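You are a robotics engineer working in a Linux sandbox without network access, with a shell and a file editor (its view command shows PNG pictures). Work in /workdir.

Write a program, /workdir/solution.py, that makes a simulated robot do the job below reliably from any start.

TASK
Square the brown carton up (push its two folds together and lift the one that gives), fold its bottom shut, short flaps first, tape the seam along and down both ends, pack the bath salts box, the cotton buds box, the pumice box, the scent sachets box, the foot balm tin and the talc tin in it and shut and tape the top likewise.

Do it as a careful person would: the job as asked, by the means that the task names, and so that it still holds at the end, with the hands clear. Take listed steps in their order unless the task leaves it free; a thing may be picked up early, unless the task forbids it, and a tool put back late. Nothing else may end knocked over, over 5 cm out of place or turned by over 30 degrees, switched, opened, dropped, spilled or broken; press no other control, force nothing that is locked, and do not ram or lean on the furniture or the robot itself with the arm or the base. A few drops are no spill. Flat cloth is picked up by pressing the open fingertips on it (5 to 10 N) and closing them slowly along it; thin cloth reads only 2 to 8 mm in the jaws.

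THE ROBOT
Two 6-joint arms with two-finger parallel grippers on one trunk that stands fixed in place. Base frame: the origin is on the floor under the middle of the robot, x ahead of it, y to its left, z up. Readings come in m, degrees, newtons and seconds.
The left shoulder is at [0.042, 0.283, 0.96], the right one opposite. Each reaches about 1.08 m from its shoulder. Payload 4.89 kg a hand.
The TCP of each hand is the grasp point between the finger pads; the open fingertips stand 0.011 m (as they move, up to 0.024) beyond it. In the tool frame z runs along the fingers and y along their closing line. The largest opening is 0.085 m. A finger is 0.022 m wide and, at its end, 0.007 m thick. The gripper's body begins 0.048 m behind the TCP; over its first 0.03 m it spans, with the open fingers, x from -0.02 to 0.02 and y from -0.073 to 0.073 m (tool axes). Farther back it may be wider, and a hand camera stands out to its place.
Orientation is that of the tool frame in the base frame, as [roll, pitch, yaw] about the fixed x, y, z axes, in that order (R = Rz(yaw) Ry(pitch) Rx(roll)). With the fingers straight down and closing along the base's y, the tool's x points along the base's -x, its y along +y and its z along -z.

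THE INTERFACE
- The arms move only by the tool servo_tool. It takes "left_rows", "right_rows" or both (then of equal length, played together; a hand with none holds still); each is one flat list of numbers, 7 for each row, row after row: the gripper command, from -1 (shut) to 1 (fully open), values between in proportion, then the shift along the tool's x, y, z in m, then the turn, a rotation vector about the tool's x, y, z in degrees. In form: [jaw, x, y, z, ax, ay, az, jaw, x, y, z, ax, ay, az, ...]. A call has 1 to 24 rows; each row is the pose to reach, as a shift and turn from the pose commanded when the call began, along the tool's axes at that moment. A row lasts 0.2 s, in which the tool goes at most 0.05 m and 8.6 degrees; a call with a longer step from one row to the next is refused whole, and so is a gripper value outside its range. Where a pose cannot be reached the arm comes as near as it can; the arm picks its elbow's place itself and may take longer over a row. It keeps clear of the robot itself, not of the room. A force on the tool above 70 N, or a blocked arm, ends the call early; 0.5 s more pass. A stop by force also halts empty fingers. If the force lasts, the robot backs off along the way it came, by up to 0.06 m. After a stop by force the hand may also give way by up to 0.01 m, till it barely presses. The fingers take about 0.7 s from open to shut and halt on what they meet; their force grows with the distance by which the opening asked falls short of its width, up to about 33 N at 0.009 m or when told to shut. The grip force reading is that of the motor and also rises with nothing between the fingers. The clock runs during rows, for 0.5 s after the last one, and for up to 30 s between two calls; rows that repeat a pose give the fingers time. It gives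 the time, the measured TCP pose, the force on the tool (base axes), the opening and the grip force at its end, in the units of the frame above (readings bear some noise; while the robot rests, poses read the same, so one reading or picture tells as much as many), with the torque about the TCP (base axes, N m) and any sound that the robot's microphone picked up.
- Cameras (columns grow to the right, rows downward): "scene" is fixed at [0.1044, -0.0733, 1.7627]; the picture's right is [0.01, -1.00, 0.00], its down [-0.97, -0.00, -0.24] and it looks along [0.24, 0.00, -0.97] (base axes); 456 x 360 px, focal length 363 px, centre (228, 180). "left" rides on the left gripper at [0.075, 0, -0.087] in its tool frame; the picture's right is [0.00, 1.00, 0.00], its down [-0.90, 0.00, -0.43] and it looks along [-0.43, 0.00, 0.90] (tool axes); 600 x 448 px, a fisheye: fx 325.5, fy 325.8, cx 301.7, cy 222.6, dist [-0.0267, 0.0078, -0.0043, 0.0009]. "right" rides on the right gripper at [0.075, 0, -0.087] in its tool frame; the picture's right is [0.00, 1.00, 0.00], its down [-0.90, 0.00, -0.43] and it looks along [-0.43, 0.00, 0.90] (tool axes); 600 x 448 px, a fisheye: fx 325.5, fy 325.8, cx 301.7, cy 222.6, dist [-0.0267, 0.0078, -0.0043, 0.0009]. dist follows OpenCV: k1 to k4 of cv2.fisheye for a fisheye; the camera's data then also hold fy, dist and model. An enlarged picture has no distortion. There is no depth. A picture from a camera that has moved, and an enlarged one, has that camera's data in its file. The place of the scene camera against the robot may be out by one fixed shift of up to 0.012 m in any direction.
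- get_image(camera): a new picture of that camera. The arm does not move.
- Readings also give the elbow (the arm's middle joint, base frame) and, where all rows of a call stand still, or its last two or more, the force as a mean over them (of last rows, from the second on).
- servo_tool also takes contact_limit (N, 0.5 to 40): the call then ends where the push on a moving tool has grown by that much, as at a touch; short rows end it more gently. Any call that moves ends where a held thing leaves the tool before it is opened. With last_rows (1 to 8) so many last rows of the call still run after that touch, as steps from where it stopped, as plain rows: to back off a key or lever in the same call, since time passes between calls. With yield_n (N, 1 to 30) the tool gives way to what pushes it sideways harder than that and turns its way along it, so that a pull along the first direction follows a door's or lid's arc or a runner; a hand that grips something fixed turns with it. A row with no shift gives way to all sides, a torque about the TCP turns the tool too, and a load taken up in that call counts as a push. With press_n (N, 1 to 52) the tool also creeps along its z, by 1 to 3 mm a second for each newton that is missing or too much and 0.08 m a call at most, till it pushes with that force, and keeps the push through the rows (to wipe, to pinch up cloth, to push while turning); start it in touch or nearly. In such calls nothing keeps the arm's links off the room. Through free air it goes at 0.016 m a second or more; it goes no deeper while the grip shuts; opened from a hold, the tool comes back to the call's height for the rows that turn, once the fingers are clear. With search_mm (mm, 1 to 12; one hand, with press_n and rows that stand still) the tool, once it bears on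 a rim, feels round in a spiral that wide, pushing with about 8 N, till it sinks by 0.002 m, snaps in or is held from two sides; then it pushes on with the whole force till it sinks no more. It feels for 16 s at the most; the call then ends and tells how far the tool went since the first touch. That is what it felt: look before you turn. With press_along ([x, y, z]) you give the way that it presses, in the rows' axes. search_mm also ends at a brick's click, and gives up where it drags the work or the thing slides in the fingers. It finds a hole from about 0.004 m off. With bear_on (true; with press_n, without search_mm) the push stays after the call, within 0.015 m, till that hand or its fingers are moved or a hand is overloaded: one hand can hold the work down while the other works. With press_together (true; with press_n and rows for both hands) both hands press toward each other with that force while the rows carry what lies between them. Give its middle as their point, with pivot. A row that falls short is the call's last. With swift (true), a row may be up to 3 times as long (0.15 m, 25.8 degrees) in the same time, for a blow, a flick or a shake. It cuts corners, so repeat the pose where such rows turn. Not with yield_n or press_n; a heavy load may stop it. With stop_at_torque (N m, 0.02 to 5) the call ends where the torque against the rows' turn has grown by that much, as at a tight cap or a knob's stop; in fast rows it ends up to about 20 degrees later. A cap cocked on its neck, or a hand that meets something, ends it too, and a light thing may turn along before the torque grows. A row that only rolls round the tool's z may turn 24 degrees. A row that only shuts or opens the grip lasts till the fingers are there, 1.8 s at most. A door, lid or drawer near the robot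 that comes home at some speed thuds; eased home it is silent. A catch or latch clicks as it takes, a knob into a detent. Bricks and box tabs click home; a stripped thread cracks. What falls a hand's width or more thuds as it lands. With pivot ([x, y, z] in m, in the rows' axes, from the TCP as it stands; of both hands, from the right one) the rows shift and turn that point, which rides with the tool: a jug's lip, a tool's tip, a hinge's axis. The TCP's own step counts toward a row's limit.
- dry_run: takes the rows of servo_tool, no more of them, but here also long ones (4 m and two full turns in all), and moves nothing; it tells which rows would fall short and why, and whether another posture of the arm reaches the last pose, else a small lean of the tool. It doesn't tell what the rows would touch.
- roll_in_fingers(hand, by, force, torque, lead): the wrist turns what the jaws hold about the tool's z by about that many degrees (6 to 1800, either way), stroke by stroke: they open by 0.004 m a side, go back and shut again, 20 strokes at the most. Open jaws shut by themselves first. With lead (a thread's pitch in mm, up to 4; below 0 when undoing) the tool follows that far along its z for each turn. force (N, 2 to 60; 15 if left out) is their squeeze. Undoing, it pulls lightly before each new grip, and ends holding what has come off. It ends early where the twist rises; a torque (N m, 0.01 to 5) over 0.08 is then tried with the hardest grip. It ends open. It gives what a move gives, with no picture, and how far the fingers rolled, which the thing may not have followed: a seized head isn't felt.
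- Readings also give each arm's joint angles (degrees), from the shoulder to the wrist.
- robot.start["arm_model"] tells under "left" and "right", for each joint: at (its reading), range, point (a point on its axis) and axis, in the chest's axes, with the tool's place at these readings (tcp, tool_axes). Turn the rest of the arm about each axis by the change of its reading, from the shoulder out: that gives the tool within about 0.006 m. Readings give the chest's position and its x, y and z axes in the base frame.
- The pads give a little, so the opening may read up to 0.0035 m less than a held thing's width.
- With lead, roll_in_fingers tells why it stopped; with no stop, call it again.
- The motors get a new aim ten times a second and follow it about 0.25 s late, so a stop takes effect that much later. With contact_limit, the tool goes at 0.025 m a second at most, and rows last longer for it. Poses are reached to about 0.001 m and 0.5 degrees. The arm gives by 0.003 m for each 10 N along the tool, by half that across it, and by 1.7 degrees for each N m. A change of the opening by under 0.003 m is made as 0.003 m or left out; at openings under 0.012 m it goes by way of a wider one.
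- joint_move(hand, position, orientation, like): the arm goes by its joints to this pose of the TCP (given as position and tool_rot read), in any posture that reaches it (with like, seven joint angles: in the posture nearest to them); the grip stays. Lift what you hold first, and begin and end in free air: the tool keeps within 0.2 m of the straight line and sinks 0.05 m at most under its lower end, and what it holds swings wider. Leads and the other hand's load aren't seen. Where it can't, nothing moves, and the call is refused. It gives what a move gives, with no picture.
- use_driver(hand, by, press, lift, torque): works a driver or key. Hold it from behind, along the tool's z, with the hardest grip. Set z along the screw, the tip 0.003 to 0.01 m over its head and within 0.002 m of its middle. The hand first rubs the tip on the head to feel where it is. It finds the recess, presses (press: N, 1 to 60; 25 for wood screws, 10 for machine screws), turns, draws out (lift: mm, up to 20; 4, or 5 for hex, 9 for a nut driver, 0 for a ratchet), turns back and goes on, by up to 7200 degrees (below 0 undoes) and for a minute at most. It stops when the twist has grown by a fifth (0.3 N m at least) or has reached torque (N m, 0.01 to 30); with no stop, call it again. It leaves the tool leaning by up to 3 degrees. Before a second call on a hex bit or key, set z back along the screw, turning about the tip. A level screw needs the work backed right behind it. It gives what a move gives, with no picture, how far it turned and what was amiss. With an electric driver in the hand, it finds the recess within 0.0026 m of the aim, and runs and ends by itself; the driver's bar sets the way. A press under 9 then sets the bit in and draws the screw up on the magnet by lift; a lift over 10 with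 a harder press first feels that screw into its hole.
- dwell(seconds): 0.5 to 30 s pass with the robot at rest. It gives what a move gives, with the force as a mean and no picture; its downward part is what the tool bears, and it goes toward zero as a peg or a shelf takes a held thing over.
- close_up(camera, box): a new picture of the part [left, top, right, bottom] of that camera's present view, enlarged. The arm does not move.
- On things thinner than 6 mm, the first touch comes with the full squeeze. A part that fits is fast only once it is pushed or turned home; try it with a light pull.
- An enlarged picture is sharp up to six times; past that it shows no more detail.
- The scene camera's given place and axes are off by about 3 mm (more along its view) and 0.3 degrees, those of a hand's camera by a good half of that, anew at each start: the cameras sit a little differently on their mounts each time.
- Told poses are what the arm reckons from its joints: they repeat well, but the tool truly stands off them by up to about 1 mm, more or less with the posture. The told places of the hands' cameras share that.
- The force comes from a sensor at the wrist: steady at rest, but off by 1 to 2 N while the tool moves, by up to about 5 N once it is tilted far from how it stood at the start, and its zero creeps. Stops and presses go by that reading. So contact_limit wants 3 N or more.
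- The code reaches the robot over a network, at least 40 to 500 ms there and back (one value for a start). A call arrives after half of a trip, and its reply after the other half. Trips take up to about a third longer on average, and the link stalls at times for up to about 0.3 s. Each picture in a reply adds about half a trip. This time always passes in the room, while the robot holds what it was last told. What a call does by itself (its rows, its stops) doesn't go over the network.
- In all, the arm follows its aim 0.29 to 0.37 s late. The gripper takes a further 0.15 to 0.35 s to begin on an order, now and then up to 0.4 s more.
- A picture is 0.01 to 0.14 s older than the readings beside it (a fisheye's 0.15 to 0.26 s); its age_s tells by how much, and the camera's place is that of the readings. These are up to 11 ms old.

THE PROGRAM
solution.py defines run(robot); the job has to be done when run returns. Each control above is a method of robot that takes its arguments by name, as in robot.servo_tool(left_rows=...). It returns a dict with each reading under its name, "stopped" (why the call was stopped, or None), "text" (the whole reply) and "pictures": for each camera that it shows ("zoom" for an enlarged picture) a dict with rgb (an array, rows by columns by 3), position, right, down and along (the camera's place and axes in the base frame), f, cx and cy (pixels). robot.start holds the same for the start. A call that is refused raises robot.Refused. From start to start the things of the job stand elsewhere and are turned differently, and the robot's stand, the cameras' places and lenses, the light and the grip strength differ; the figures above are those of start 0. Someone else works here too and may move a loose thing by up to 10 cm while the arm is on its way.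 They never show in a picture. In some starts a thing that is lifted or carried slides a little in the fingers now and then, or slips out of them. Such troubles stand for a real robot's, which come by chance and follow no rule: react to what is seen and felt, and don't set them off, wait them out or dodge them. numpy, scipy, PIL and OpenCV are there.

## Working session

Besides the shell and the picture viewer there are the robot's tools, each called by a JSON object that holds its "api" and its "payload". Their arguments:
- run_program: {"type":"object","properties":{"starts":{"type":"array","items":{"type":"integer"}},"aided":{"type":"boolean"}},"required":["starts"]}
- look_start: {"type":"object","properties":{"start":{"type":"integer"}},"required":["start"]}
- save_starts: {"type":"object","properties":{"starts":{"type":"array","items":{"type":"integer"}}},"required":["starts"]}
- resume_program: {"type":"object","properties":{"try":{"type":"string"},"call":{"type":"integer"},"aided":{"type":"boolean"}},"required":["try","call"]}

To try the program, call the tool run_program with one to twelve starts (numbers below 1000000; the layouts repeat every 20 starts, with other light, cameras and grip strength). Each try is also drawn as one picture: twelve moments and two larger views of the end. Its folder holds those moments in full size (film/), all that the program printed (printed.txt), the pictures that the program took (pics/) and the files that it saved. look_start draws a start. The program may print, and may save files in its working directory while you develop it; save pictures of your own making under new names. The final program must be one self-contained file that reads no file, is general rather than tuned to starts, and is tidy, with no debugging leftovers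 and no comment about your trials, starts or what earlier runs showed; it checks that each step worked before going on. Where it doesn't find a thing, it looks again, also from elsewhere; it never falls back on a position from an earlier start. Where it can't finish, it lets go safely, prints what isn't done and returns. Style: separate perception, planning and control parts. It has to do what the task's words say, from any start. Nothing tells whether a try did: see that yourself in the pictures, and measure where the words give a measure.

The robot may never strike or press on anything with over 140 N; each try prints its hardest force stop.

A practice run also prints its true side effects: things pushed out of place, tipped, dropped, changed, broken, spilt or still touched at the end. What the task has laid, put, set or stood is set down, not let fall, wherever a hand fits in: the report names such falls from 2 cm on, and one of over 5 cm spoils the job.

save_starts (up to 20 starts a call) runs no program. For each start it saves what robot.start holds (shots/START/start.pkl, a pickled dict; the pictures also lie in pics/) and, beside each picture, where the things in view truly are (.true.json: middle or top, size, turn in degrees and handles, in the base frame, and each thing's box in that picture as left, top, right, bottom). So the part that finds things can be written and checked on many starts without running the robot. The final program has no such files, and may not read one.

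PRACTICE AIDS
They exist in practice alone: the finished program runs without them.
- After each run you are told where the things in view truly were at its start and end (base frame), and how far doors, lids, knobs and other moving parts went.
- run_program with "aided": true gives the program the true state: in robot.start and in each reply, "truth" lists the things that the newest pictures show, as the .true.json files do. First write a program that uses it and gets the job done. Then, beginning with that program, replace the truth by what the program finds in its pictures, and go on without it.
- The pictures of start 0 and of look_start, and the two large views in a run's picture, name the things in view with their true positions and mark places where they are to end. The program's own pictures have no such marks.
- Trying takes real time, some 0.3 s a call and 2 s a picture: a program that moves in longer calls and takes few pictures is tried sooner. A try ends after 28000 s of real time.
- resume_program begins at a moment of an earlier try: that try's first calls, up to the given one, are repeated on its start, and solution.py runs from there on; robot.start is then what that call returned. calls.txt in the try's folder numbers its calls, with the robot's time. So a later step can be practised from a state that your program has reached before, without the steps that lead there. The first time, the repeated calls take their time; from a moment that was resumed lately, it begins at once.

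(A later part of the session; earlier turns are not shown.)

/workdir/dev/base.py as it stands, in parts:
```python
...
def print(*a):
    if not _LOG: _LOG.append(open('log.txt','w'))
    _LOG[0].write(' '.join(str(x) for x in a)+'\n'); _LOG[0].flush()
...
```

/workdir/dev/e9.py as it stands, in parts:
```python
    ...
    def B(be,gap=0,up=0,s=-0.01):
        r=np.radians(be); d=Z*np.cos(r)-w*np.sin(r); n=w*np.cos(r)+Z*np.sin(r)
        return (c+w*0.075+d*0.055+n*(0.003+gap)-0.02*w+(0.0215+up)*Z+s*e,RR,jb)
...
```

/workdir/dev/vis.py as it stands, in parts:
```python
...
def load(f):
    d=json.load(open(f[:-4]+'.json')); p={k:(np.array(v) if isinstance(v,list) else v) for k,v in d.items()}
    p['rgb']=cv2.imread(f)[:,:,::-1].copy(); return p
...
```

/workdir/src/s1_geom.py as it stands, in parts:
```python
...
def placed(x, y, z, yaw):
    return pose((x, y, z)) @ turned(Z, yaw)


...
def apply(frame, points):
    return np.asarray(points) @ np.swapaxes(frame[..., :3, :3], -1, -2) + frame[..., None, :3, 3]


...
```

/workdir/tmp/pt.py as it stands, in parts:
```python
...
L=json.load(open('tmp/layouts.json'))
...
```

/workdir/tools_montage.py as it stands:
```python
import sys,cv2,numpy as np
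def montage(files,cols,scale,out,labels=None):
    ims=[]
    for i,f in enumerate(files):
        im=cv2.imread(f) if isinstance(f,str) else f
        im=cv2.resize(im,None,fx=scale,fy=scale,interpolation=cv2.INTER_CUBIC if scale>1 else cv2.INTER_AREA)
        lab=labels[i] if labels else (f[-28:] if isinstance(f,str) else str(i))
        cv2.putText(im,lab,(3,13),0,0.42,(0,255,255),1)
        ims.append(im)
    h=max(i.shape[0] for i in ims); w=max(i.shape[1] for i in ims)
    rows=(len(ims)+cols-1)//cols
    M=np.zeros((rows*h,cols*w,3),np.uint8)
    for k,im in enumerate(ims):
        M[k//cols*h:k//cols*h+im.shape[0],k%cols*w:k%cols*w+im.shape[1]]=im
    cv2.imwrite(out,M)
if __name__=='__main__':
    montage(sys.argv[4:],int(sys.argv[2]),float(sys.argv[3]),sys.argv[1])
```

```bash
cd /workdir && cat dev/base.py dev/sq.py dev/e8.py dev/e9.py dev/e16.py dev/gun.py dev/tp.py dev/fl.py mk.sh last.sh lg.sh
```

```text
import numpy as np, cv2, json, time
from scipy.spatial.transform import Rotation as Rot
np.set_printoptions(precision=4, suppress=True, linewidth=160)
_LOG=[]
def print(*a):
    if not _LOG: _LOG.append(open('log.txt','w'))
    _LOG[0].write(' '.join(str(x) for x in a)+'\n'); _LOG[0].flush()
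def unit(v):
    v=np.asarray(v,float); return v/np.linalg.norm(v)
def rot(axis,deg): return Rot.from_rotvec(unit(axis)*np.radians(deg)).as_matrix()
X,Y,Z=np.eye(3)
def frame(z,y=None,x=None):
    z=unit(z)
    if y is not None:
        y=unit(np.asarray(y,float)-z*np.dot(y,z)); x=np.cross(y,z)
    else:
        x=unit(np.asarray(x,float)-z*np.dot(x,z)); y=np.cross(z,x)
    return np.column_stack([x,y,z])
def rpy(R): return Rot.from_matrix(R).as_euler('xyz',degrees=True)
def ang(Ra,Rb): return np.degrees(Rot.from_matrix(Ra.T@Rb).magnitude())
class Bot:
    def __init__(s,robot):
        s.r=robot; s.last=robot.start; s.cmd={}; s.jaw={}
        s.truth={}
        s.note(robot.start)
        for h in ('left','right'):
            s.cmd[h]=s.pose(h); s.jaw[h]=float(np.clip(s.last[h+'_opening']/0.0425-1,-1,1))
            if s.last[h+'_grasp_force']>5: s.jaw[h]=-1.0
    def note(s,r):
        if 'left_position' in r:
            s.last=r
            for l in r['text'].split('\n'):
                if not l.startswith(('left_','right_','time_s','chest','left joints','right joints','stopped in','stops so far','taken')): print('  MSG',l[:200])
        for t in r.get('truth',[]) or []: s.truth[t['name']]=t
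        return r
    def pose(s,h):
        return np.array(s.last[h+'_position'],float), Rot.from_euler('xyz',s.last[h+'_tool_rot'],degrees=True).as_matrix()
    def force(s,h): return np.array(s.last[h+'_ft_force'],float)
    def sync(s,h): s.cmd[h]=s.pose(h)
    def rows(s,h,poses):
        p0,R0=s.cmd[h]; out=[]
        for p,R,j in poses:
            out+=[float(j)]+list(map(float,R0.T@(p-p0)))+list(map(float,Rot.from_matrix(R0.T@R).as_rotvec(degrees=True)))
        return out
    def play(s,left=None,right=None,**kw):
        tr={h:v for h,v in (('left',left),('right',right)) if v}
        n=max(len(v) for v in tr.values())
        tr={h:v+[v[-1]]*(n-len(v)) for h,v in tr.items()}
        for i in range(0,n,24):
            part={h:v[i:i+24] for h,v in tr.items()}
            r=s.note(s.r.servo_tool(**{h+'_rows':s.rows(h,v) for h,v in part.items()},**kw))
            for h,v in part.items():
                s.jaw[h]=v[-1][2]
                if r['stopped'] or 'hand out of reach' in r['text']: s.sync(h)
                else: s.cmd[h]=(v[-1][0].copy(),v[-1][1].copy())
            if r['stopped'] or 'hand out of reach' in r['text']:
                s.sync('left'); s.sync('right')
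                print('STOP',(r['stopped'] or 'short')[:70]); break
        return r
    def path(s,h,way,step=0.045,turn=8.0):
        p0,R0=s.cmd[h]; j0=s.jaw[h]; out=[]
        for w in way:
            p,R,j=(list(w)+[None,None])[:3]
            p=p0 if p is None else np.asarray(p,float); R=R0 if R is None else R; j=j0 if j is None else j
            rv=Rot.from_matrix(R0.T@R).as_rotvec()
            n=int(max(1,np.ceil(np.linalg.norm(p-p0)/step-1e-9),np.ceil(np.degrees(np.linalg.norm(rv))/turn-1e-9)))
            for k in range(1,n+1):
                out.append((p0+(p-p0)*k/n,R0@Rot.from_rotvec(rv*k/n).as_matrix(),j))
            p0,R0,j0=p,R,j
        return out
    def go(s,h,p=None,R=None,j=None,step=0.045,turn=8.0,**kw):
        return s.play(**{h:s.path(h,[(p,R,j)],step,turn)},**kw)
    def both(s,L,Rr,step=0.045,turn=8.0,**kw):
        return s.play(left=s.path('left',L,step,turn),right=s.path('right',Rr,step,turn),**kw)
    def grip(s,h,j,n=4):
        p,R=s.cmd[h]; return s.play(**{h:[(p,R,j)]*n})
    def pic(s,cam): return s.note(s.r.get_image(camera=cam))['pictures'][cam]
    def zoom(s,cam,box): return s.note(s.r.close_up(camera=cam,box=[float(v) for v in box]))['pictures']['zoom']
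    def show(s,tag,*hands):
        for h in hands or ('left','right'):
            p,R=s.pose(h)
            f=lambda v,k=1,d=1:'['+' '.join('%.*f'%(d,x*k) for x in v)+']'
            print(tag,h[0],f(p,1e3),'e',f(p-s.cmd[h][0],1e3),'%.1f'%ang(R,s.cmd[h][1]),'F',f(s.force(h)),'T',f(s.last[h+'_wrist_torque'],1,2),'o%.1f'%(s.last[h+'_opening']*1e3),s.last[h+'_grasp_force'])
CAM_P=np.array([0.075,0,-0.087]); CAM_R=np.column_stack([[0,1,0],[-0.9035,0,-0.4285],[-0.4285,0,0.9035]])
def cam_pose(pos,target,down):
    along=unit(np.asarray(target,float)-pos); d=unit(np.asarray(down,float)-along*np.dot(down,along)); C=np.column_stack([np.cross(d,along),d,along])
    R=Rot.from_matrix(C@CAM_R.T).as_matrix(); return np.asarray(pos,float)-R@CAM_P,R
DOWN=frame(-Z,y=Y)

ZB=0.748
def walls(b,cam='scene',box=None):
    b.truth={}
    if box: b.zoom(cam,box)
    else: b.pic(cam)
    sh=lambda k:''.join(w[0] if w not in('back','bottom') else {'back':'k','bottom':'B'}[w] for w in k.split()[2:]) or 'C'
    print('   ',' '.join('%s=%s'%(sh(k),v.get('now') if 'now' in v else (v.get('centre') or v.get('top'),v.get('yaw'),v.get('tilt'))) for k,v in sorted(b.truth.items()) if k.startswith('brown')))
def tipl(j): return 0.011+0.013*np.sqrt(max(0,1-((j+1)/2)**2.2)) if j<1 else 0.011
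def square5(b,robot):
    c=np.array([0.444,0.254,ZB])
    RL=frame(-Z,x=Y); RR=frame(-Z,x=-Y)
    j=0.2; tip=0.0206
    b.both([(c+[0,0.19,0.12],RL,j)],[(c+[0,-0.11,0.1],RR,j),(c+[0,-0.11,0.045],RR,j)])
    b.go('right',c+[0,-0.11,0.02],contact_limit=4)
    b.go('right',b.cmd['right'][0]-0.0025*Z,step=0.001); b.show('press','right')
    b.go('right',b.cmd['right'][0]+0.03*Y,step=0.006); b.show('drag','right')
    b.go('right',b.cmd['right'][0]+0.03*Z); walls(b)
    c=np.array(b.truth['brown carton']['centre'])*[1,1,0]+ZB*Z
    S=c+[0,0.11,0]; Hb=c+[0,-0.11,0.003]; M=c+[0,-0.26,0]
    h=tip+0.0015
    b.both([(S+[0,0.022,0.06],RL),(S+[0,0.022,h],)],[(M+[0,-0.022,0.06],),(M+[0,-0.022,h],)])
    b.both([(S+[0,0.0075,h],RL)],[(M+[0,-0.0075,h],RR)],step=0.005); b.show('push')
    def poses(a,bb,pre):
        ar,br=np.radians([a,bb])
        ps=Hb+[0,0.22*np.cos(ar),0.22*np.sin(ar)]; pm=Hb+[0,-0.15*np.cos(br),0.15*np.sin(br)]
        d=unit(ps-pm); t=0.003*np.sin(np.radians(a+bb)/2)
        R1=rot(X,-max(0,bb-70))@RL; R2=rot(X,max(0,a-70))@RR
        return (ps+d*(t-pre)+R1@np.array([0.011,0,-tip+0.0025]),R1,j),(pm-d*(t-pre)+R2@np.array([0.011,0,-tip+0.0015]),R2,j)
    def through(keys):
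        keys=np.array(keys,float); L=[];Rr=[]
        for k0,k1 in zip(keys[:-1],keys[1:]):
            n=int(np.ceil(max(abs(k1[0]-k0[0])/2,abs(k1[1]-k0[1])/3)))
            for i in range(1,n+1):
                l,r=poses(*(k0+(k1-k0)*i/n)); L.append(l); Rr.append(r)
        b.play(left=L,right=Rr); b.show('a%d b%d'%tuple(keys[-1][:2]))
    through([(2,0,.0035),(10,0,.003),(22,0,.001),(30,5,0.001),(33,20,0.001),(35,40,0.001),(38,52,0.001),(42,68,.001),(45,85,.001),(46,89,.001)]); walls(b)
    through([(46,89,.001),(38,70,.001),(20,70,.001),(6,72,.001),(3,66,0)]); 
    b.both([(b.cmd['left'][0]+[0,0.015,0],),(b.cmd['left'][0]+[0,0.015,0.12],)],[(b.cmd['right'][0]+[0,-0.04,0],),(b.cmd['right'][0]+[0,-0.06,0.03],)],step=0.01); walls(b)
def quarter(b,robot,c,a,half,h0,h1,sign,tau=52,j=0.3,squeeze=0.0025):
    """a: axis to left hand; c: centre xy on board; rotation by sign*90 about a"""
    tip=0.0198; t=np.radians(tau)
    def pose(side,phi,gap,dz=0,lift=True):
        f=np.radians(phi); Q=rot(a,sign*(phi-45)); n=a*side
        back=n*np.cos(t)+Q@Z*np.sin(t); x=unit(n-back*np.dot(n,back)); R=frame(-back,x=x)
        h=h0*np.cos(f)+h1*np.sin(f)+dz
        return (c+h*Z+n*(half+gap)+0.011*x+back*tip,R,j)
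    b.both([pose(1,0,0.035,0.08),pose(1,0,0.035)],[pose(-1,0,0.045,0.08),pose(-1,0,0.045)]); b.show('q ready')
    f0={h:b.force(h) for h in ('left','right')}
    def rel(tag): print(tag,b.force('left')-f0['left'],b.force('right')-f0['right'])
    b.both([pose(1,0,0.0)],[pose(-1,0,0.0)],step=0.005); rel('touch')
    b.both([pose(1,0,-squeeze)],[pose(-1,0,-squeeze)],step=0.002); rel('squeeze'); walls(b)
    ph=np.arange(0,91,5); dz=[0.008]*len(ph)
    b.play(left=[pose(1,p,-squeeze,d) for p,d in zip(ph,dz)],right=[pose(-1,p,-squeeze,d) for p,d in zip(ph,dz)]); rel('turned'); walls(b)
    b.both([pose(1,90,-squeeze,0)],[pose(-1,90,-squeeze,0)],step=0.002); rel('down')
    b.both([pose(1,90,0.03)],[pose(-1,90,0.03)],step=0.005); walls(b)
    b.both([pose(1,90,0.05,0.1)],[pose(-1,90,0.05,0.1)])
def centre(b):
    T=b.truth; g=lambda n:np.array(T[n]['centre']) if n in T else None
    for p,q in (('brown carton left wall','brown carton right wall'),('brown carton','brown carton back wall')):
        if g(p) is not None and g(q) is not None: return (g(p)+g(q))/2
def run(robot):
    b=Bot(robot); j=0.4; tip=0.0187
    (pl,ol),(pr,orr)=flaps(b,['left bottom flap','right bottom flap'])
    e=unit(pl-pr)
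    def P(be,k=1,gap=0,lev=0.062):
        o=unit(ol*(1-k)+e*k)
        return flap_pose(pl,o,be,lev,25,j,tip,gap),flap_pose(pr,-o,be,lev,25,j,tip,gap)
    l,r=P(0,0,0.02); b.both([l],[r]); b.note(robot.dwell(seconds=0.5)); f0=[b.force('left'),b.force('right')]
    def arc(b0,b1,k0=1,k1=1):
        n=max(4,int(abs(b1-b0)/5)+1); s=list(zip(np.linspace(b0,b1,n),np.linspace(k0,k1,n)))
        r=b.play(left=[P(*x)[0] for x in s],right=[P(*x)[1] for x in s]); b.note(robot.dwell(seconds=0.5)); print(b1,b.force('left')-f0[0],b.force('right')-f0[1]); lookall(b)
        return not r['stopped'] and np.linalg.norm(b.force('left')-f0[0])<25
    arc(0,3,0,0); arc(3,6,0,1)
    for b0,b1 in [(6,15),(15,35),(35,60),(60,80),(80,95),(95,115),(115,130),(130,142)]:
        if not arc(b0,b1): break
    arc(b1,90); arc(90,60)
    b.both([(b.cmd['left'][0]+0.08*Z+0.03*ol,)],[(b.cmd['right'][0]+0.08*Z+0.03*orr,)],step=0.02); lookall(b)
def sz(b,P,half):
    pic=b.r.start['pictures'].get('scene') or b.pic('scene'); q=np.array([pic['right'],pic['down'],pic['along']])@(P-pic['position']); uv=np.array([pic['cx'],pic['cy']])+pic['f']*q[:2]/q[2]
    return b.zoom('scene',[uv[0]-half*1.27,uv[1]-half,uv[0]+half*1.27,uv[1]+half])
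def run(robot):
    b=Bot(robot)
    c=np.array([0.3995,0.2585,0.925]); e=rot(Z,-82.5)@X; w=np.cross(Z,e)
    def A(be,out=0,j=-1,lam=60):
        r=np.radians(be); d=Z*np.cos(r)+w*np.sin(r); n=-w*np.cos(r)+Z*np.sin(r); l=np.radians(lam); back=-e*np.sin(l)+d*np.cos(l)
        return (c-w*0.075+n*0.0015+d*0.061-0.103*e+back*out,frame(-back,x=-e*np.cos(l)-d*np.sin(l)),j)
    RR=frame(-Z,x=e); jb=-0.06
    def B(be,gap=0,up=0,s=-0.01):
        r=np.radians(be); d=Z*np.cos(r)-w*np.sin(r); n=w*np.cos(r)+Z*np.sin(r)
        return (c+w*0.075+d*0.055+n*(0.003+gap)-0.02*w+(0.0215+up)*Z+s*e,RR,jb)
    RH=frame(-Z,x=-w); H=lambda z:(c+0.022*w+z*Z+Z*0.011,RH,1.0)
    b.both([(b.cmd['left'][0]+0.06*Z,)],[(b.cmd['right'][0]+0.04*Z,)])
    l=A(0,0.08,0)
    b.play(right=jpath(b,'right',[H(0.1)]),left=jpath(b,'left',[(l[0]+0.03*Z,l[1],0),l])); b.show('swung')
    b.both([A(0,0,0)],[H(0.03)],step=0.02); b.note(robot.dwell(seconds=0.5)); f0=[b.force('left'),b.force('right')]
    def rep(t): b.note(robot.dwell(seconds=0.5)); print(t,b.force('left')-f0[0],b.last['left_wrist_torque'],b.force('right')-f0[1],b.last['left_opening']); lookall(b)
    b.go('right',*H(-0.007),step=0.01); b.grip('left',-1); rep('hold')
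    b.play(left=[A(x) for x in range(5,41,5)]); rep(40)
    b.play(left=[A(x) for x in range(45,71,5)]); rep(70)
    b.go('right',*H(0.1),step=0.02); rep('up')
    b.play(right=jpath(b,'right',[B(0,0.015,0.04)])); b.go('right',*B(0,0.015)); b.go('right',*B(0),step=0.006); rep('B')
    b.play(right=[B(x) for x in range(5,41,5)]); rep(40)
    b.play(right=[B(x) for x in range(45,71,5)]); rep(70)
    b.grip('left',-0.7); b.go('left',*A(70,0.07,-0.7),step=0.02); rep('out')
    b.play(right=[B(x) for x in (75,80,85,88)]); rep(88)
    b.play(right=[B(90)]); rep(90); b.show('hold','right')
    # outline of the hand
    p=np.array([0.42,0.42,1.2]); zt=unit([-0.3,-1,0])
    b.go('left',b.cmd['left'][0]+0.2*Z)
    for R,j in ((frame(zt,x=np.cross(zt,Z)),-1),(frame(zt,x=Z),-1),(frame(zt,x=Z),0.0),(frame(zt,x=Z),1)):
        b.play(left=jpath(b,'left',[(p,R,j)])); b.grip('left',j); b.show('outline','left'); print(rpy(R)); b.pic('scene')
    g=np.array([0.458,0.516,0.777]); G=rot(Z,-2)
    grip=np.array([-0.055,-0.0165,0.0]); Rg=DOWN
    p=g+G@grip; R=G@Rg
    b.play(left=jpath(b,'left',[(np.array([p[0],p[1],1.08]),R,0.3)]))
    b.play(left=b.path('left',[(p+0.1*Z,R,0.3),(p,R,0.3)])); b.show('at')
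    b.grip('left',-1); b.show('grip','left')
    b.go('left',p+0.03*Z,step=0.015); b.go('left',p+0.3*Z+0.05*Y)
    b.play(left=jpath(b,'left',[gun_tool(c-0.2*e+0.0*Z,e,60,grip,Rg),gun_tool(c-0.15*e-0.04*Z,e,60,grip,Rg)])); b.show('ready','left'); lookall(b)
def run(robot):
    try: run2(robot)
    except SystemExit: pass
def run2(robot):
    b=Bot(robot)
    c=np.array([0.3955,0.245,0.925]); e=rot(Z,-84)@X; w=np.cross(Z,e); E=np.array([e,w,Z])
    def bear(F,n=10):
        p,R=b.cmd['right']; r=b.play(right=[(p,R,b.jaw['right'])]*n,press_n=F,press_along=list(map(float,R.T@-Z)),bear_on=True); b.sync('right'); b.show('bear','right')
    bear(24)
    G=lambda *a:gun_row(c,e,*a)
    def rep(t):
        r=roller_now(b,GRIP,DOWN)-c; p,R=b.cmd['left']; rc=p+R@DOWN.T@(ROLLER-GRIP)-c
        print(t,'cmd',np.round(E@rc*1e3,1),'is',np.round(E@r*1e3,1),'F',np.round(E@(b.force('left')-f0),1),'M',np.round(E@(np.array(b.last['left_wrist_torque'])-t0),2)[1],'R',np.round(E@b.force('right'),1),'o',b.last['left_opening'])
    def run_(keys,t): b.play(left=[G(*k) for k in keys]); rep(t)
    b.go('left',*G(-0.14,-0.056,45)); b.note(robot.dwell(seconds=0.5)); f0=b.force('left'); t0=np.array(b.last['left_wrist_torque']); rep('free')
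    s0=-0.127; F=6; FT=8; zt=0.015; zd=-0.056
    def seg(keys,t,n):
        rows=[]
        for k0,k1,m in zip(keys[:-1],keys[1:],n): rows+=lerp(k0,k1,m)
        run_(rows,t)
        if b.last['left_opening']>0.0235: raise SystemExit
    seg([(-0.14,zd,45,0,0),(s0,zd,45,0,0),(s0,zd,45,0,F)],'press',(3,3))
    seg([(s0,zd,45,0,F),(s0,-0.005,45,0,F)],'wall',(7,))
    seg([(s0,-0.005,45,0,F),(s0,-0.003,48,0,0),(s0+0.002,0.008,56,0,0),(s0+0.009,0.016,65,0,0),(-0.108,0.017,75,90,0),(-0.108,zt,75,90,FT)],'over',(2,2,2,2,3))
    seg([(-0.108,zt,75,90,FT),(-0.06,zt,75,90,FT)],'top',(6,))
    o=e*0.342-w*0.94; back=Z*0.4226+o*0.9063; RH=frame(-back,x=o); H=lambda z:(c+0.05*e-0.055*w+(z+0.013)*Z+back*0.0235,RH,-0.5)
    b.sync('right'); b.grip('right',0.2); b.go('right',b.cmd['right'][0]+0.06*Z+0.03*e,step=0.03); rep('left it')
    b.play(right=jpath(b,'right',[cam_pose(c-0.12*w+0.1*e+0.1*Z,c-0.1*e,Z),H(0.06),H(0.02)])); b.go('right',*H(0.0),step=0.01); bear(24,12); rep('held')
    s1=0.124
    seg([(-0.06,zt,75,90,FT),(0.02,zt,75,90,FT)],'top',(7,))
    seg([(0.02,zt,75,90,FT),(0.106,zt,75,90,FT)],'top',(8,))
    seg([(0.106,zt,75,90,FT),(0.108,0.017,78,90,0),(0.119,0.015,105,90,0),(s1+0.003,0.005,130,90,0),(s1+0.003,-0.008,155,180,0),(s1,-0.008,155,180,F)],'over',(2,4,4,4,3))
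    seg([(s1,-0.008,155,180,F),(s1,-0.03,155,180,F)],'wall',(3,))
    seg([(s1,-0.03,155,180,F),(s1,zd,155,180,F)],'wall',(4,))
    run_(lerp((s1,zd,155,180,F),(s1+0.004,zd,155,180,0),3),'off')
    run_(lerp((s1+0.004,zd,155,180,0),(s1+0.008,zd-0.02,140,180,0),4),'tilt')
    run_(lerp((s1+0.008,zd-0.02,140,180,0),(s1+0.02,zd-0.02,128,180,0),4),'tilt')
    for d in (0.04,0.06,0.08,0.1):
        run_(lerp((s1+d-0.02,zd-0.02,128,180,0),(s1+d,zd-0.02,128,180,0),2),'out')
    b.go('right',b.cmd['right'][0]+0.03*Z,step=0.015); b.go('right',b.cmd['right'][0]-0.03*w)
    b.go('left',*G(s1+0.09,0.06,120)); print('A'); b.go('left',*G(0.0,0.1,90)); print('B'); b.go('left',*G(-0.25,0.1,70)); print('C',b.last['left_joint angles'])
    g=np.array([0.458,0.516,0.777]); Gm=rot(Z,-2); p=g+Gm@GRIP; Rr=Gm@DOWN
    b.play(left=jpath(b,'left',[(p+0.3*Z+0.05*Y,Rr)])); print('D',b.last['left_joint angles']); b.go('left',p+0.02*Z); b.go('left',p-0.003*Z,contact_limit=4); b.show('down','left'); b.grip('left',0.2); b.go('left',p+0.15*Z)
    b.go('right',b.cmd['right'][0]+0.15*Z)
    b.play(right=jpath(b,'right',[cam_pose(c-0.1*w+0.27*e+0.1*Z,c+0.07*e,Z)]),left=jpath(b,'left',[cam_pose(c-0.27*e+0.12*Z,c-0.07*e,Z)]))
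    zoom_at(b,'right',c+0.08*e-0.02*Z,130); zoom_at(b,'left',c-0.08*e-0.02*Z,130); lookall(b)
ROLLER=np.array([0.1412,-0.0497,0.0])
def gun_axes(e,al):
    a=np.radians(al); u=e*np.cos(a)-Z*np.sin(a); v=-e*np.sin(a)-Z*np.cos(a)
    return np.column_stack([u,v,np.cross(u,v)])
def gun_tool(r,e,al,grip,Rg):
    G=gun_axes(e,al); return r+G@(grip-ROLLER),G@Rg
def roller_now(b,grip,Rg):
    p,R=b.pose('left'); return p+R@Rg.T@(ROLLER-grip)
def aim(b,cam,P,half):
    pic=b.last_pic.get(cam)
def zoom_at(b,h,P,half):
    p,R=b.pose(h); q=CAM_R.T@(R.T@(P-p)-CAM_P); r=np.hypot(q[0],q[1]); th=np.arctan2(r,q[2]); uv=np.array([301.7,222.6])+325.5*th*q[:2]/r
    uv=np.clip(uv,[half*1.33,half],[600-half*1.33,448-half])
    return b.zoom(h,[uv[0]-half*1.33,uv[1]-half,uv[0]+half*1.33,uv[1]+half])
GRIP=np.array([-0.055,-0.0165,0.0])
def gun_row(c,e,s,z,al,nu=90,F=0):
    a=np.radians(al-9.6); lv=np.array([np.cos(a),-np.sin(a)]); pv=np.array([np.sin(a),np.cos(a)]); n=np.array([-np.cos(np.radians(nu)),np.sin(np.radians(nu))])*F
    d=lv*(lv@n)*0.0003+pv*(pv@n)*0.0024
    return gun_tool(c+(s-d[0])*e+(z-d[1])*Z,e,al,GRIP,DOWN)+(-1,)
def lerp(a,z,n): return [np.array(a,float)+(np.array(z,float)-a)*k/n for k in range(1,n+1)]
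def T(b,n): return b.truth['brown carton '+n]
def flap_pose(piv,out,beta,lever,lean,j,tip,gap=0.0,cam=1):
    be=np.radians(beta); d=Z*np.cos(be)-out*np.sin(be); n=out*np.cos(be)+Z*np.sin(be)
    l=np.radians(lean); back=Z*np.cos(l)+out*np.sin(l); x=out*np.cos(l)-Z*np.sin(l)
    return (piv+d*lever+n*(0.0015+gap+0.011*abs(np.dot(x,n)))+back*tip,frame(-back,x=x*cam),j)
def flaps(b,names):
    c=(np.array(T(b,names[0])['pivot'])+T(b,names[1])['pivot'])/2; res=[]
    for n in names:
        p=np.array(T(b,n)['pivot']); o=unit(np.cross(T(b,n)['axis'],Z)); o*=np.sign(np.dot(o,p-c)); res.append((p,o))
    return res
def lookall(b):
    T0=dict(b.truth); walls(b); T0.update(b.truth); b.truth=T0
#!/bin/bash
cat dev/base.py "$@" > solution.py; python3 -m py_compile solution.py
#!/bin/bash
ls -d runs/* | tail -1
#!/bin/bash
d=${1:-$(./last.sh)}; date; cat $d/log.txt | sed 's/i=(.*None)//; s/ T \[[^o]*o/ o/; s/ e \[[^F]*F/ F/; s/[a-z][Bt]f=-\?0.[0-3] *//g; s/STOP stopped in row/STOP/; s/: the force on the tool changed.*//' | cut -c1-${2:-220}
```

```bash
cd /workdir && cat tmp/P.py tmp/pt.py tmp/pt1.py tmp/ex4.py tmp/ex6.py; python3 -c "
import json;L=json.load(open('tmp/layouts.json'));print(type(L));k=list(L)[0] if isinstance(L,dict) else 0;print(json.dumps(L[k],indent=0)[:3000])"; ls runs | tail -40; nproc; free -g
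```

```text
import glob
for f in sorted(glob.glob("/workdir/src/s[1-8]_*.py")): exec(compile(open(f).read(),f,"exec"))
import json,time
np.set_printoptions(precision=3,suppress=True,linewidth=170)
exec(open('tmp/P.py').read())
import pickle
L=json.load(open('tmp/layouts.json'))
def balls_of(r):
    out=[]
    for h in HANDS:
        a=Arm(h,np.delete(r[h+'_joint angles'],2),r[h+'_opening']); out+= [a.links,a.end]
    return np.concatenate(out)
def draw(view,faces,im=None,col=(0,255,0)):
    if im is None: im=np.nan_to_num(view.rgb[:,:,::-1],nan=60).astype(np.uint8).copy()
    for poly in view.project(outline(faces).reshape(len(faces),-1,3)): cv2.polylines(im,[np.int32(np.clip(poly,-3000,3000)*16)],True,col,1,cv2.LINE_AA,4)
    return im
def loadpic(f):
    d=json.load(open(f[:-4]+'.json')); d['rgb']=cv2.imread(f)[:,:,::-1].copy(); return d
def err(frame,t,sym=180):
    return '%.0f,%.0f,%.1f'%((frame[0,3]-t['centre'][0])*1e3,(frame[1,3]-t['centre'][1])*1e3,(yaw_of(frame)-t['yaw']+sym/2)%sym-sym/2)
exec(open('tmp/pt.py').read())
import sys; sys.path.insert(0,'.')
from tools_montage import montage
ims=[]
for k in range(20):
    s=pickle.load(open(f'shots/{k}/start.pkl','rb')); t0=time.time(); B=balls_of(s); V=[View(p,B) for p in s['pictures'].values()]; sc=[v for v in V if v.warp is None]
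    f=search_flat(sc); t1=time.time(); flat=giving_fold_ahead(V,f.thing); b=find_board(sc,flat); t2=time.time()
    for v in V: v.balance(b.thing)
    g=search_gun(sc,b.thing); T=L[str(k)]; im=draw(sc[0],apply(flat,FLAT_FACES)); draw(sc[0],apply(b.thing,BOARD_FACES),im); draw(sc[0],apply(g.thing,GUN_RED_FACES),im)
    line='%d flat %.2f %.0f board %.2f gun %.2f %s'%(k,f.support,yaw_of(flat),b.support,g.support,err(g.thing,T['red tape gun'],360) if 'red tape gun' in T else '')
    for v in V: v.hide(apply(flat,FLAT_FACES)); v.hide(apply(g.thing,prism(-GUN_HALF[2]*Z,GUN_HALF,0.058)))
    for n in GOODS:
        r=search_good(sc,b.thing,n); draw(sc[0],apply(r.thing,good_faces(n)),im); line+=' | %.2f %s'%(r.support,err(r.thing,T[n],1e-3 if GOODS[n].round else 180) if n in T else '?')
    print(line,'t %.1f %.1f %.1f'%(t1-t0,t2-t1,time.time()-t2)); ims.append(im)
montage(ims,5,0.85,'tmp/m.png')
exec(open('tmp/P.py').read())
import sys
def leaf(B):
    return [Box(B@pose((0.2425,-0.155,0.8725))@turned(Y,27)@pose((0.04,0,0)),np.array([0.04,0.3,0.149])),Box(B@pose((0.38,-0.155,0.87)),np.array([0.07,0.3,0.135]))]
def inhand(lam,cam):
    back=Z*cos(lam)-X*sin(lam); z=-back; x=cam*(X*cos(lam)+Z*sin(lam))
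    return np.linalg.inv(pose(GUN_GRIP,np.column_stack([x,np.cross(z,x),z])))
BOARDS=[(0.405,0.095,-90),(0.405,0.195,-90),(0.455,0.245,-90),(0.555,0.195,-90),(0.444,0.04,-90),(0.672,0.099,-135),(0.815,0.1,-135)]
def cands(B,z,yaws):
    cand=[]
    for x,y,yaw in product((-0.08,-0.04,0,0.04,0.08),(-0.1,-0.05,0,0.05,0.1,0.15),yaws):
        f=placed(x,y,z,yaw); c=apply(f,[[sx*0.113,sy*0.078,0] for sx in(1,-1) for sy in (1,-1)])
        if np.abs(c[:,0]).max()<0.168 and c[:,1].max()<0.25 and c[:,1].min()>(-0.19): cand.append((x,y,yaw,B@f))
    return cand
def arms(F,h,keys,boxes,load=None,bend=1):
    A=[];out=np.full(len(F),0.2);prev=None
    for k in keys:
        q=inverse(h,F@k.tool,bend); a=Arm(h,q,k.opening,load); A.append(a)
        out=np.minimum.reduce([out,a.own_room(),a.room_among(boxes),a.room_among([TABLE],('links','body'))])
        if prev is not None: out[np.abs(q-prev).max(-1)>150]=-0.2
        prev=q
    return A,out
def gunkeys(IH,s0=50,s1=150):
    G=lambda *a:rolling(1,IH,*a)
    return [G(-WALL_AT-0.02,-LEG,s0),G(-WALL_AT,0,s0),G(-0.108,TOP_AT,75),G(HAND_OVER,TOP_AT,75)],[G(0.03,TOP_AT,75),G(TOP_END,TOP_AT,75),G(0.119,TOP_AT,115),G(WALL_AT,-0.008,s1),G(WALL_AT,-LEG,s1),G(WALL_AT+0.05,0.04,s1-10)]
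if __name__=='__main__':
  yaws=list(range(-120,136,15))
  print(' '*14+''.join('%5d'%y for y in yaws))
  for b in [BOARDS[i] for i in eval(sys.argv[1])]:
    B=placed(b[0],b[1],0,b[2]+90); boxes=leaf(B); print(b)
    for lam,cam,bend in product((0,25,45),(1,-1),(1,-1)):
        if lam==45 and cam==-1: continue
        IH=inhand(lam,cam); L=gun_load(IH); r=[]
        for top in (0,1):
            z=BOARD_Z+(ON_BOTTOM if top else ON_FLAPS)+HALF_HEIGHT; cand=cands(B,z,[y-b[2]-90 for y in yaws]); F=np.array([c[3] for c in cand])
            a,c=gunkeys(IH); o=arms(F,'left',a+c,boxes,L,bend)[1]; yy=np.array([c[2]+b[2]+90 for c in cand])
            r.append([o[yy==y].max() for y in yaws])
        r=np.minimum(*r)
        if r.max()>0.005: print('  l%2d c%2d b%2d  '%(lam,cam,bend)+''.join('%5d'%(v*1e3) if v>0 else '    .' for v in r))
exec(open('tmp/ex4.py').read().split("if __name__")[0])
def hold(al,hd,ln,cm,op=0.08,ac=0,up=0):
    out=X*cos(hd)+Y*sin(hd); back,side=Z*cos(ln)+out*sin(ln),out*cos(ln)-Z*sin(ln)
    return fingertips(al*X+ac*Y+(CARD+up+0.011*sin(ln))*Z,back,cm*side,op)
def duo(F,L,R,boxes,load=None,bl=1,br=1):
    a,ra=arms(F,'left',L,boxes,load,bl); b,rb=arms(F,'right',R,boxes,None,br); r=np.minimum(ra,rb)
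    if r.max()>0:
        for x,y in zip(a,b): r=np.minimum(r,x.room_from(y))
    return r
def best(d,i): 
    k=max(d,key=lambda k:d[k][i]); return d[k][i],k
yaws=[40,50,60,70,80,90]
lam=float(sys.argv[2])
for b in [BOARDS[i] for i in eval(sys.argv[1])]:
  B=placed(b[0],b[1],0,b[2]+90); print(b)
  for cam,bend in ((-1,-1),):
    IH=inhand(lam,cam); L=gun_load(IH)
    for top in (0,1):
        nog=leaf(B)+([] if top else [Box(B@pose((0,-0.315,0.767)),np.array([0.17,0.115,0.019]))]); boxes=nog+[Box(B@pose((0,0.327,0.777)),GUN_HALF)]
        z=BOARD_Z+(ON_BOTTOM if top else ON_FLAPS)+HALF_HEIGHT; cand=cands(B,z,[y-b[2]-90 for y in yaws]); F=np.array([c[3] for c in cand])
        a,c=gunkeys(IH); o=arms(F,'left',a+c,nog,L,bend)[1]; keep=o>0.005
        if not keep.any(): print('  none'); continue
        F=F[keep]; o=o[keep]; cand=[x for x,k in zip(cand,keep) if k]; yy=np.array([x[2]+b[2]+90 for x in cand])
        GA=arms(F,'left',a,nog,L,bend)[0]; GC=arms(F,'left',c,nog,L,bend)[0]; H={}; D={}
        for al,hd,ln,cm,bd in product((0.05,),(0,-30,-60,-120,-135,-150),(0,20,35,50),(1,-1),(1,-1)):
            if ln==0 and hd not in(0,): continue
            (h,),r=arms(F,'right',[hold(al,hd,ln,cm)],nog,None,bd)
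            if r.max()<0.005: continue
            for g in (GA[0],GA[1],GA[3]): r=np.minimum(r,g.room_from(h))
            H[al,hd,ln,cm,bd]=r
        for al,hd,ln,cm,bd in product((-0.04,0.03),(-60,-90,-120,-150),(35,50,65),(1,-1),(1,-1)):
            (h,),r=arms(F,'right',[hold(al,hd,ln,cm,0.021,-0.055)],nog,None,bd)
            if r.max()<0.005: continue
            for g in (GA[3],GC[0],GC[1],GC[4]): r=np.minimum(r,g.room_from(h))
            D[al,hd,ln,cm,bd]=r
        A={}; C={}
        for e in (0,180):
            Fe=F@turned(Z,e); ks=[short_flaps(0,0.02),short_flaps(60),short_flaps(125)]
            A[e]=duo(Fe,[k[0] for k in ks],[k[1] for k in ks],boxes)
            for f,bl in product((1,-1),(1,-1)):
                s=Closing(f,1,1,0); pin=[pinch_long_flap(s,0,0.06),pinch_long_flap(s,0),pinch_long_flap(s,70),pinch_long_flap(s,70)]
                if arms(Fe,'left',pin,boxes,None,bl)[1].max()<0.003: continue
                k=np.maximum(*[duo(Fe,pin,[keep_short_flaps(s._replace(keep_camera=k),h) for h in(0.1,0,0,0.1)],boxes,None,bl) for k in(1,-1)])
                p=np.maximum(*[duo(Fe,[pinch_long_flap(s,70)]*2+[pinch_long_flap(s,70,0.07)],[push_long_flap(s._replace(push_camera=p),*x) for x in((0,0.015),(70,),(90,))],boxes,None,bl) for p in(1,-1)])
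                C[e,f,bl]=np.minimum(k,p)
        res=[]
        for i,c in enumerate(cand):
            g=[best(d,i) if d else (-1,0) for d in (H,D,A,C)]; res.append((min(o[i],g[0][0],g[1][0]),min(g[2][0],g[3][0]),c[:2],yy[i],o[i],g))
        fmt=lambda r:'%s %d solo %d '%(r[2],r[3],r[4]*1e3)+' '.join('%s %d %s'%(n,v*1e3,str(k).replace(' ','')) for n,(v,k) in zip('HDAC',r[5]))
        print('  top%d n=%d tape '%(top,sum(r[0]>0.01 for r in res))+fmt(max(res,key=lambda r:r[0]))); print('       n=%d all  '%sum(min(r[:2])>0.01 for r in res)+fmt(max(res,key=lambda r:min(r[:2])))); sys.stdout.flush()
<class 'dict'>
{
"brown carton": {
"name": "brown carton",
"centre": [
0.395,
0.16,
0.75
],
"size": [
0.22,
0.101,
0.004
],
"yaw": -90.0,
"tilt": 0,
"foot_top_z": [
0.748,
0.751
],
"box": [
209,
-125,
384,
-50
]
},
"bath salts box": {
"name": "bath salts box",
"centre": [
0.402,
-0.156,
0.766
],
"size": [
0.078,
0.05,
0.036
],
"yaw": 8.0,
"tilt": 0,
"foot_top_z": [
0.748,
0.784
],
"box": [
-24,
-86,
82,
38
]
},
"brown carton inside": {
"name": "brown carton inside",
"top": [
0.35,
0.16,
0.826
],
"size": [
0.208,
0.138
],
"yaw": -90.0
},
"cotton buds box": {
"name": "cotton buds box",
"centre": [
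0.517,
-0.175,
0.764
],
"size": [
0.072,
0.046,
0.032
],
"yaw": -55.0,
"tilt": 0,
"foot_top_z": [
0.748,
0.78
],
"box": [
-28,
13,
46,
110
]
},
"pumice box": {
"name": "pumice box",
"centre": [
0.257,
-0.283,
0.762
],
"size": [
0.07,
0.044,
0.028
],
"yaw": -91.0,
"tilt": 0,
"foot_top_z": [
0.748,
0.776
]
},
"scent sachets box": {
"name": "scent sachets box",
"centre": [
0.416,
-0.312,
0.763
],
"size": [
0.064,
0.048,
0.03
],
"yaw": -7.0,
"tilt": 0,
"foot_top_z": [
0.748,
0.778
]
},
"foot balm tin": {
"name": "foot balm tin",
"centre": [
0.334,
-0.293,
0.763
],
"size": [
0.05,
0.05,
0.03
],
"yaw": -70.0,
"tilt": 0,
"foot_top_z": [
0.748,
0.778
]
},
"talc tin": {
"name": "talc tin",
"centre": [
0.291,
-0.203,
0.767
],
"size": [
0.044,
0.044,
0.038
],
"yaw": 19.0,
"tilt": 0,
"foot_top_z": [
0.748,
0.786
]
},
"brown carton left top flap": {
"name": "brown carton left top flap",
"centre": [
0.48,
0.195,
0.756
],
"handles": [
[
0.51,
0.195,
0.756
]
],
"moves": "turns",
"axis": [
0.0,
1.0,
-0.03
],
"pivot": [
0.442,
0.195,
0.756
],
"now": 0.0,
"shut_open": [
90.0,
0.0
],
"box": [
201,
-62,
377,
11
]
},
"brown carton front top flap": {
"name": "brown carton front top flap",
"centre": [
0.484,
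0.16,
0.75
],
"handles": [
[
0.514,
0.16,
0.75
]
],
"moves": "turns",
"axis": [
0.0,
-1.0,
0.0
],
"pivot": [
0.446,
0.16,
0.75
],
"now": 0.0,
"shut_open": [
90.0,
0.0
],
"box": [
150,
-56,
367,
24
]
},
"carton leaflet": {
"name": "carton leaflet",
"centre": [
0.724,
-0.064,
0.873
],
"size": [
0.42,
0.193,
0.265
],
"yaw": -88.0,
"tilt": 0,
"foot_top_z": [
0.74,
1.005
],
"box": [
-54,
107,
265,
477
]
},
"brown carton back top flap": {
"name": "brown carton back top flap",
"centre": [
0.484,
0.01,
0.759
],
"handles": [
[
0.514,
0.01,
0.759
]
],
"moves": "turns",
"axis": [
0.0,
1.0,
0.0
],
"pivot": [
0.446,
0.01,
0.759
],
"now": 0.0,
"shut_open": [
90.0,
0.0
],
"box": [
20,
-57,
222,
64
]
},
"brown carton left wall": {
"name": "brown carton left wall",
"centre": [
0.395,
0.195,
0.756
],
"moves": "turns",
"axis": [
-1.0,
0.0,
0.0
],
"pivot": [
0.395,
0.12,
0.757
],
"now": 2.0,
"shut_open": [
90.0,
0.0
],
"box": [
193,
-127,
385,
-52
]
},
"packing board": {
"name": "packing board",
"centre": [
0.405,
0.095,
0.744
],
"size": [
0.86,
0.34,
0.008
],
"yaw": -90.0,
"tilt": 0,
"foot_top_z": [
0.74,
0.748
],
"box": [
-50,
-73,
631,
134
]
},
"brown carton right top flap": {
"name": "brown carton right t
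002_start1
003_start9
004_start1
005_start5
006_start5
007_start5
008_start5
009_start5
010_start5
011_start5
012_start5
013_start5
014_start5
015_start5
016_start5
017_start5
018_start5
019_start5
020_start5
021_start5
022_start5
023_start5
024_start5
025_start5
026_start5
027_start5
028_start5
029_start5
030_start5
031_start5
032_start5
033_start0
033_start5
2
               total        used        free      shared  buff/cache   available
Mem:               3           0           3           0           0           3
Swap:              0           0           0
```

View /workdir/start0/pics/000_scene.png

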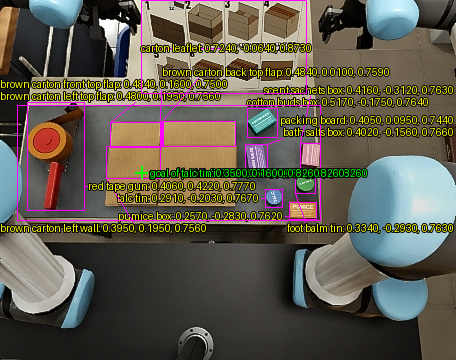

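```bash
cd /workdir && cat > tmp/tab.py <<'EOF'
exec(open('tmp/pt.py').read())
for k in range(20):
    T=L[str(k)]; b=T['packing board']; B=placed(*b['centre'][:2],0,b['yaw']+90); I=np.linalg.inv(B)
    s='%2d B(%.3f,%.3f,%d) '%(k,*b['centre'][:2],b['yaw']+90)
    for n in ['brown carton','red tape gun','carton leaflet']+list(GOODS):
        if n in T:
            p=apply(I,[T[n]['centre']])[0]; s+=' %s(%d,%d,%d)'%(n.split()[-2][:3] if n!='brown carton' else 'C',p[0]*1e3,p[1]*1e3,T[n]['yaw']-b['yaw']-90)
        else: s+=' -'
    print(s)
print(sorted(set(n for k in L for n in L[k])))
s=pickle.load(open('shots/0/start.pkl','rb')); print(s.keys()); print(s['text'][:1500])
EOF
python3 tmp/tab.py; cat runs/032_start5/calls.txt | tail -5; cat runs/032_start5/printed.txt | tail -20
```

```text
 0 B(0.405,0.095,0)  C(-10,65,-90) tap(1,326,-2) car(318,-159,-88) sal(-3,-251,8) bud(111,-270,-55) pum(-148,-378,-91) sac(10,-407,-7) bal(-71,-388,-70) tal(-114,-298,19)
 1 B(0.455,0.195,0)  C(-9,65,-102) tap(2,327,-2) car(313,-88,-87) sal(119,-373,7) bud(132,-285,-13) pum(13,-361,-143) sac(-39,-257,-156) bal(-155,-374,-42) tal(-141,-272,-19)
 2 B(0.672,0.099,-45)  - - car(312,-175,-97) sal(125,-391,6) bud(105,-258,-90) pum(4,-369,-90) sac(4,-262,-90) bal(-140,-346,125) tal(-153,-258,58)
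 3 B(0.455,0.195,0)  C(-21,-18,78) tap(2,327,-2) car(296,-196,-88) sal(-6,-392,78) bud(105,-258,-90) pum(-91,-310,131) sac(-8,-199,41) bal(-99,-408,165) tal(-114,-226,-25)
163 247.4 s servo_tool
164 250.7 s servo_tool
165 250.8 s close_up
166 251.0 s close_up
167 251.3 s get_imageTraceback (most recent call last):
  File "/workdir/tmp/tab.py", line 3, in <module>
    T=L[str(k)]; b=T['packing board']; B=placed(*b['centre'][:2],0,b['yaw']+90); I=np.linalg.inv(B)
                   ~^^^^^^^^^^^^^^^^^
KeyError: 'packing board'
```

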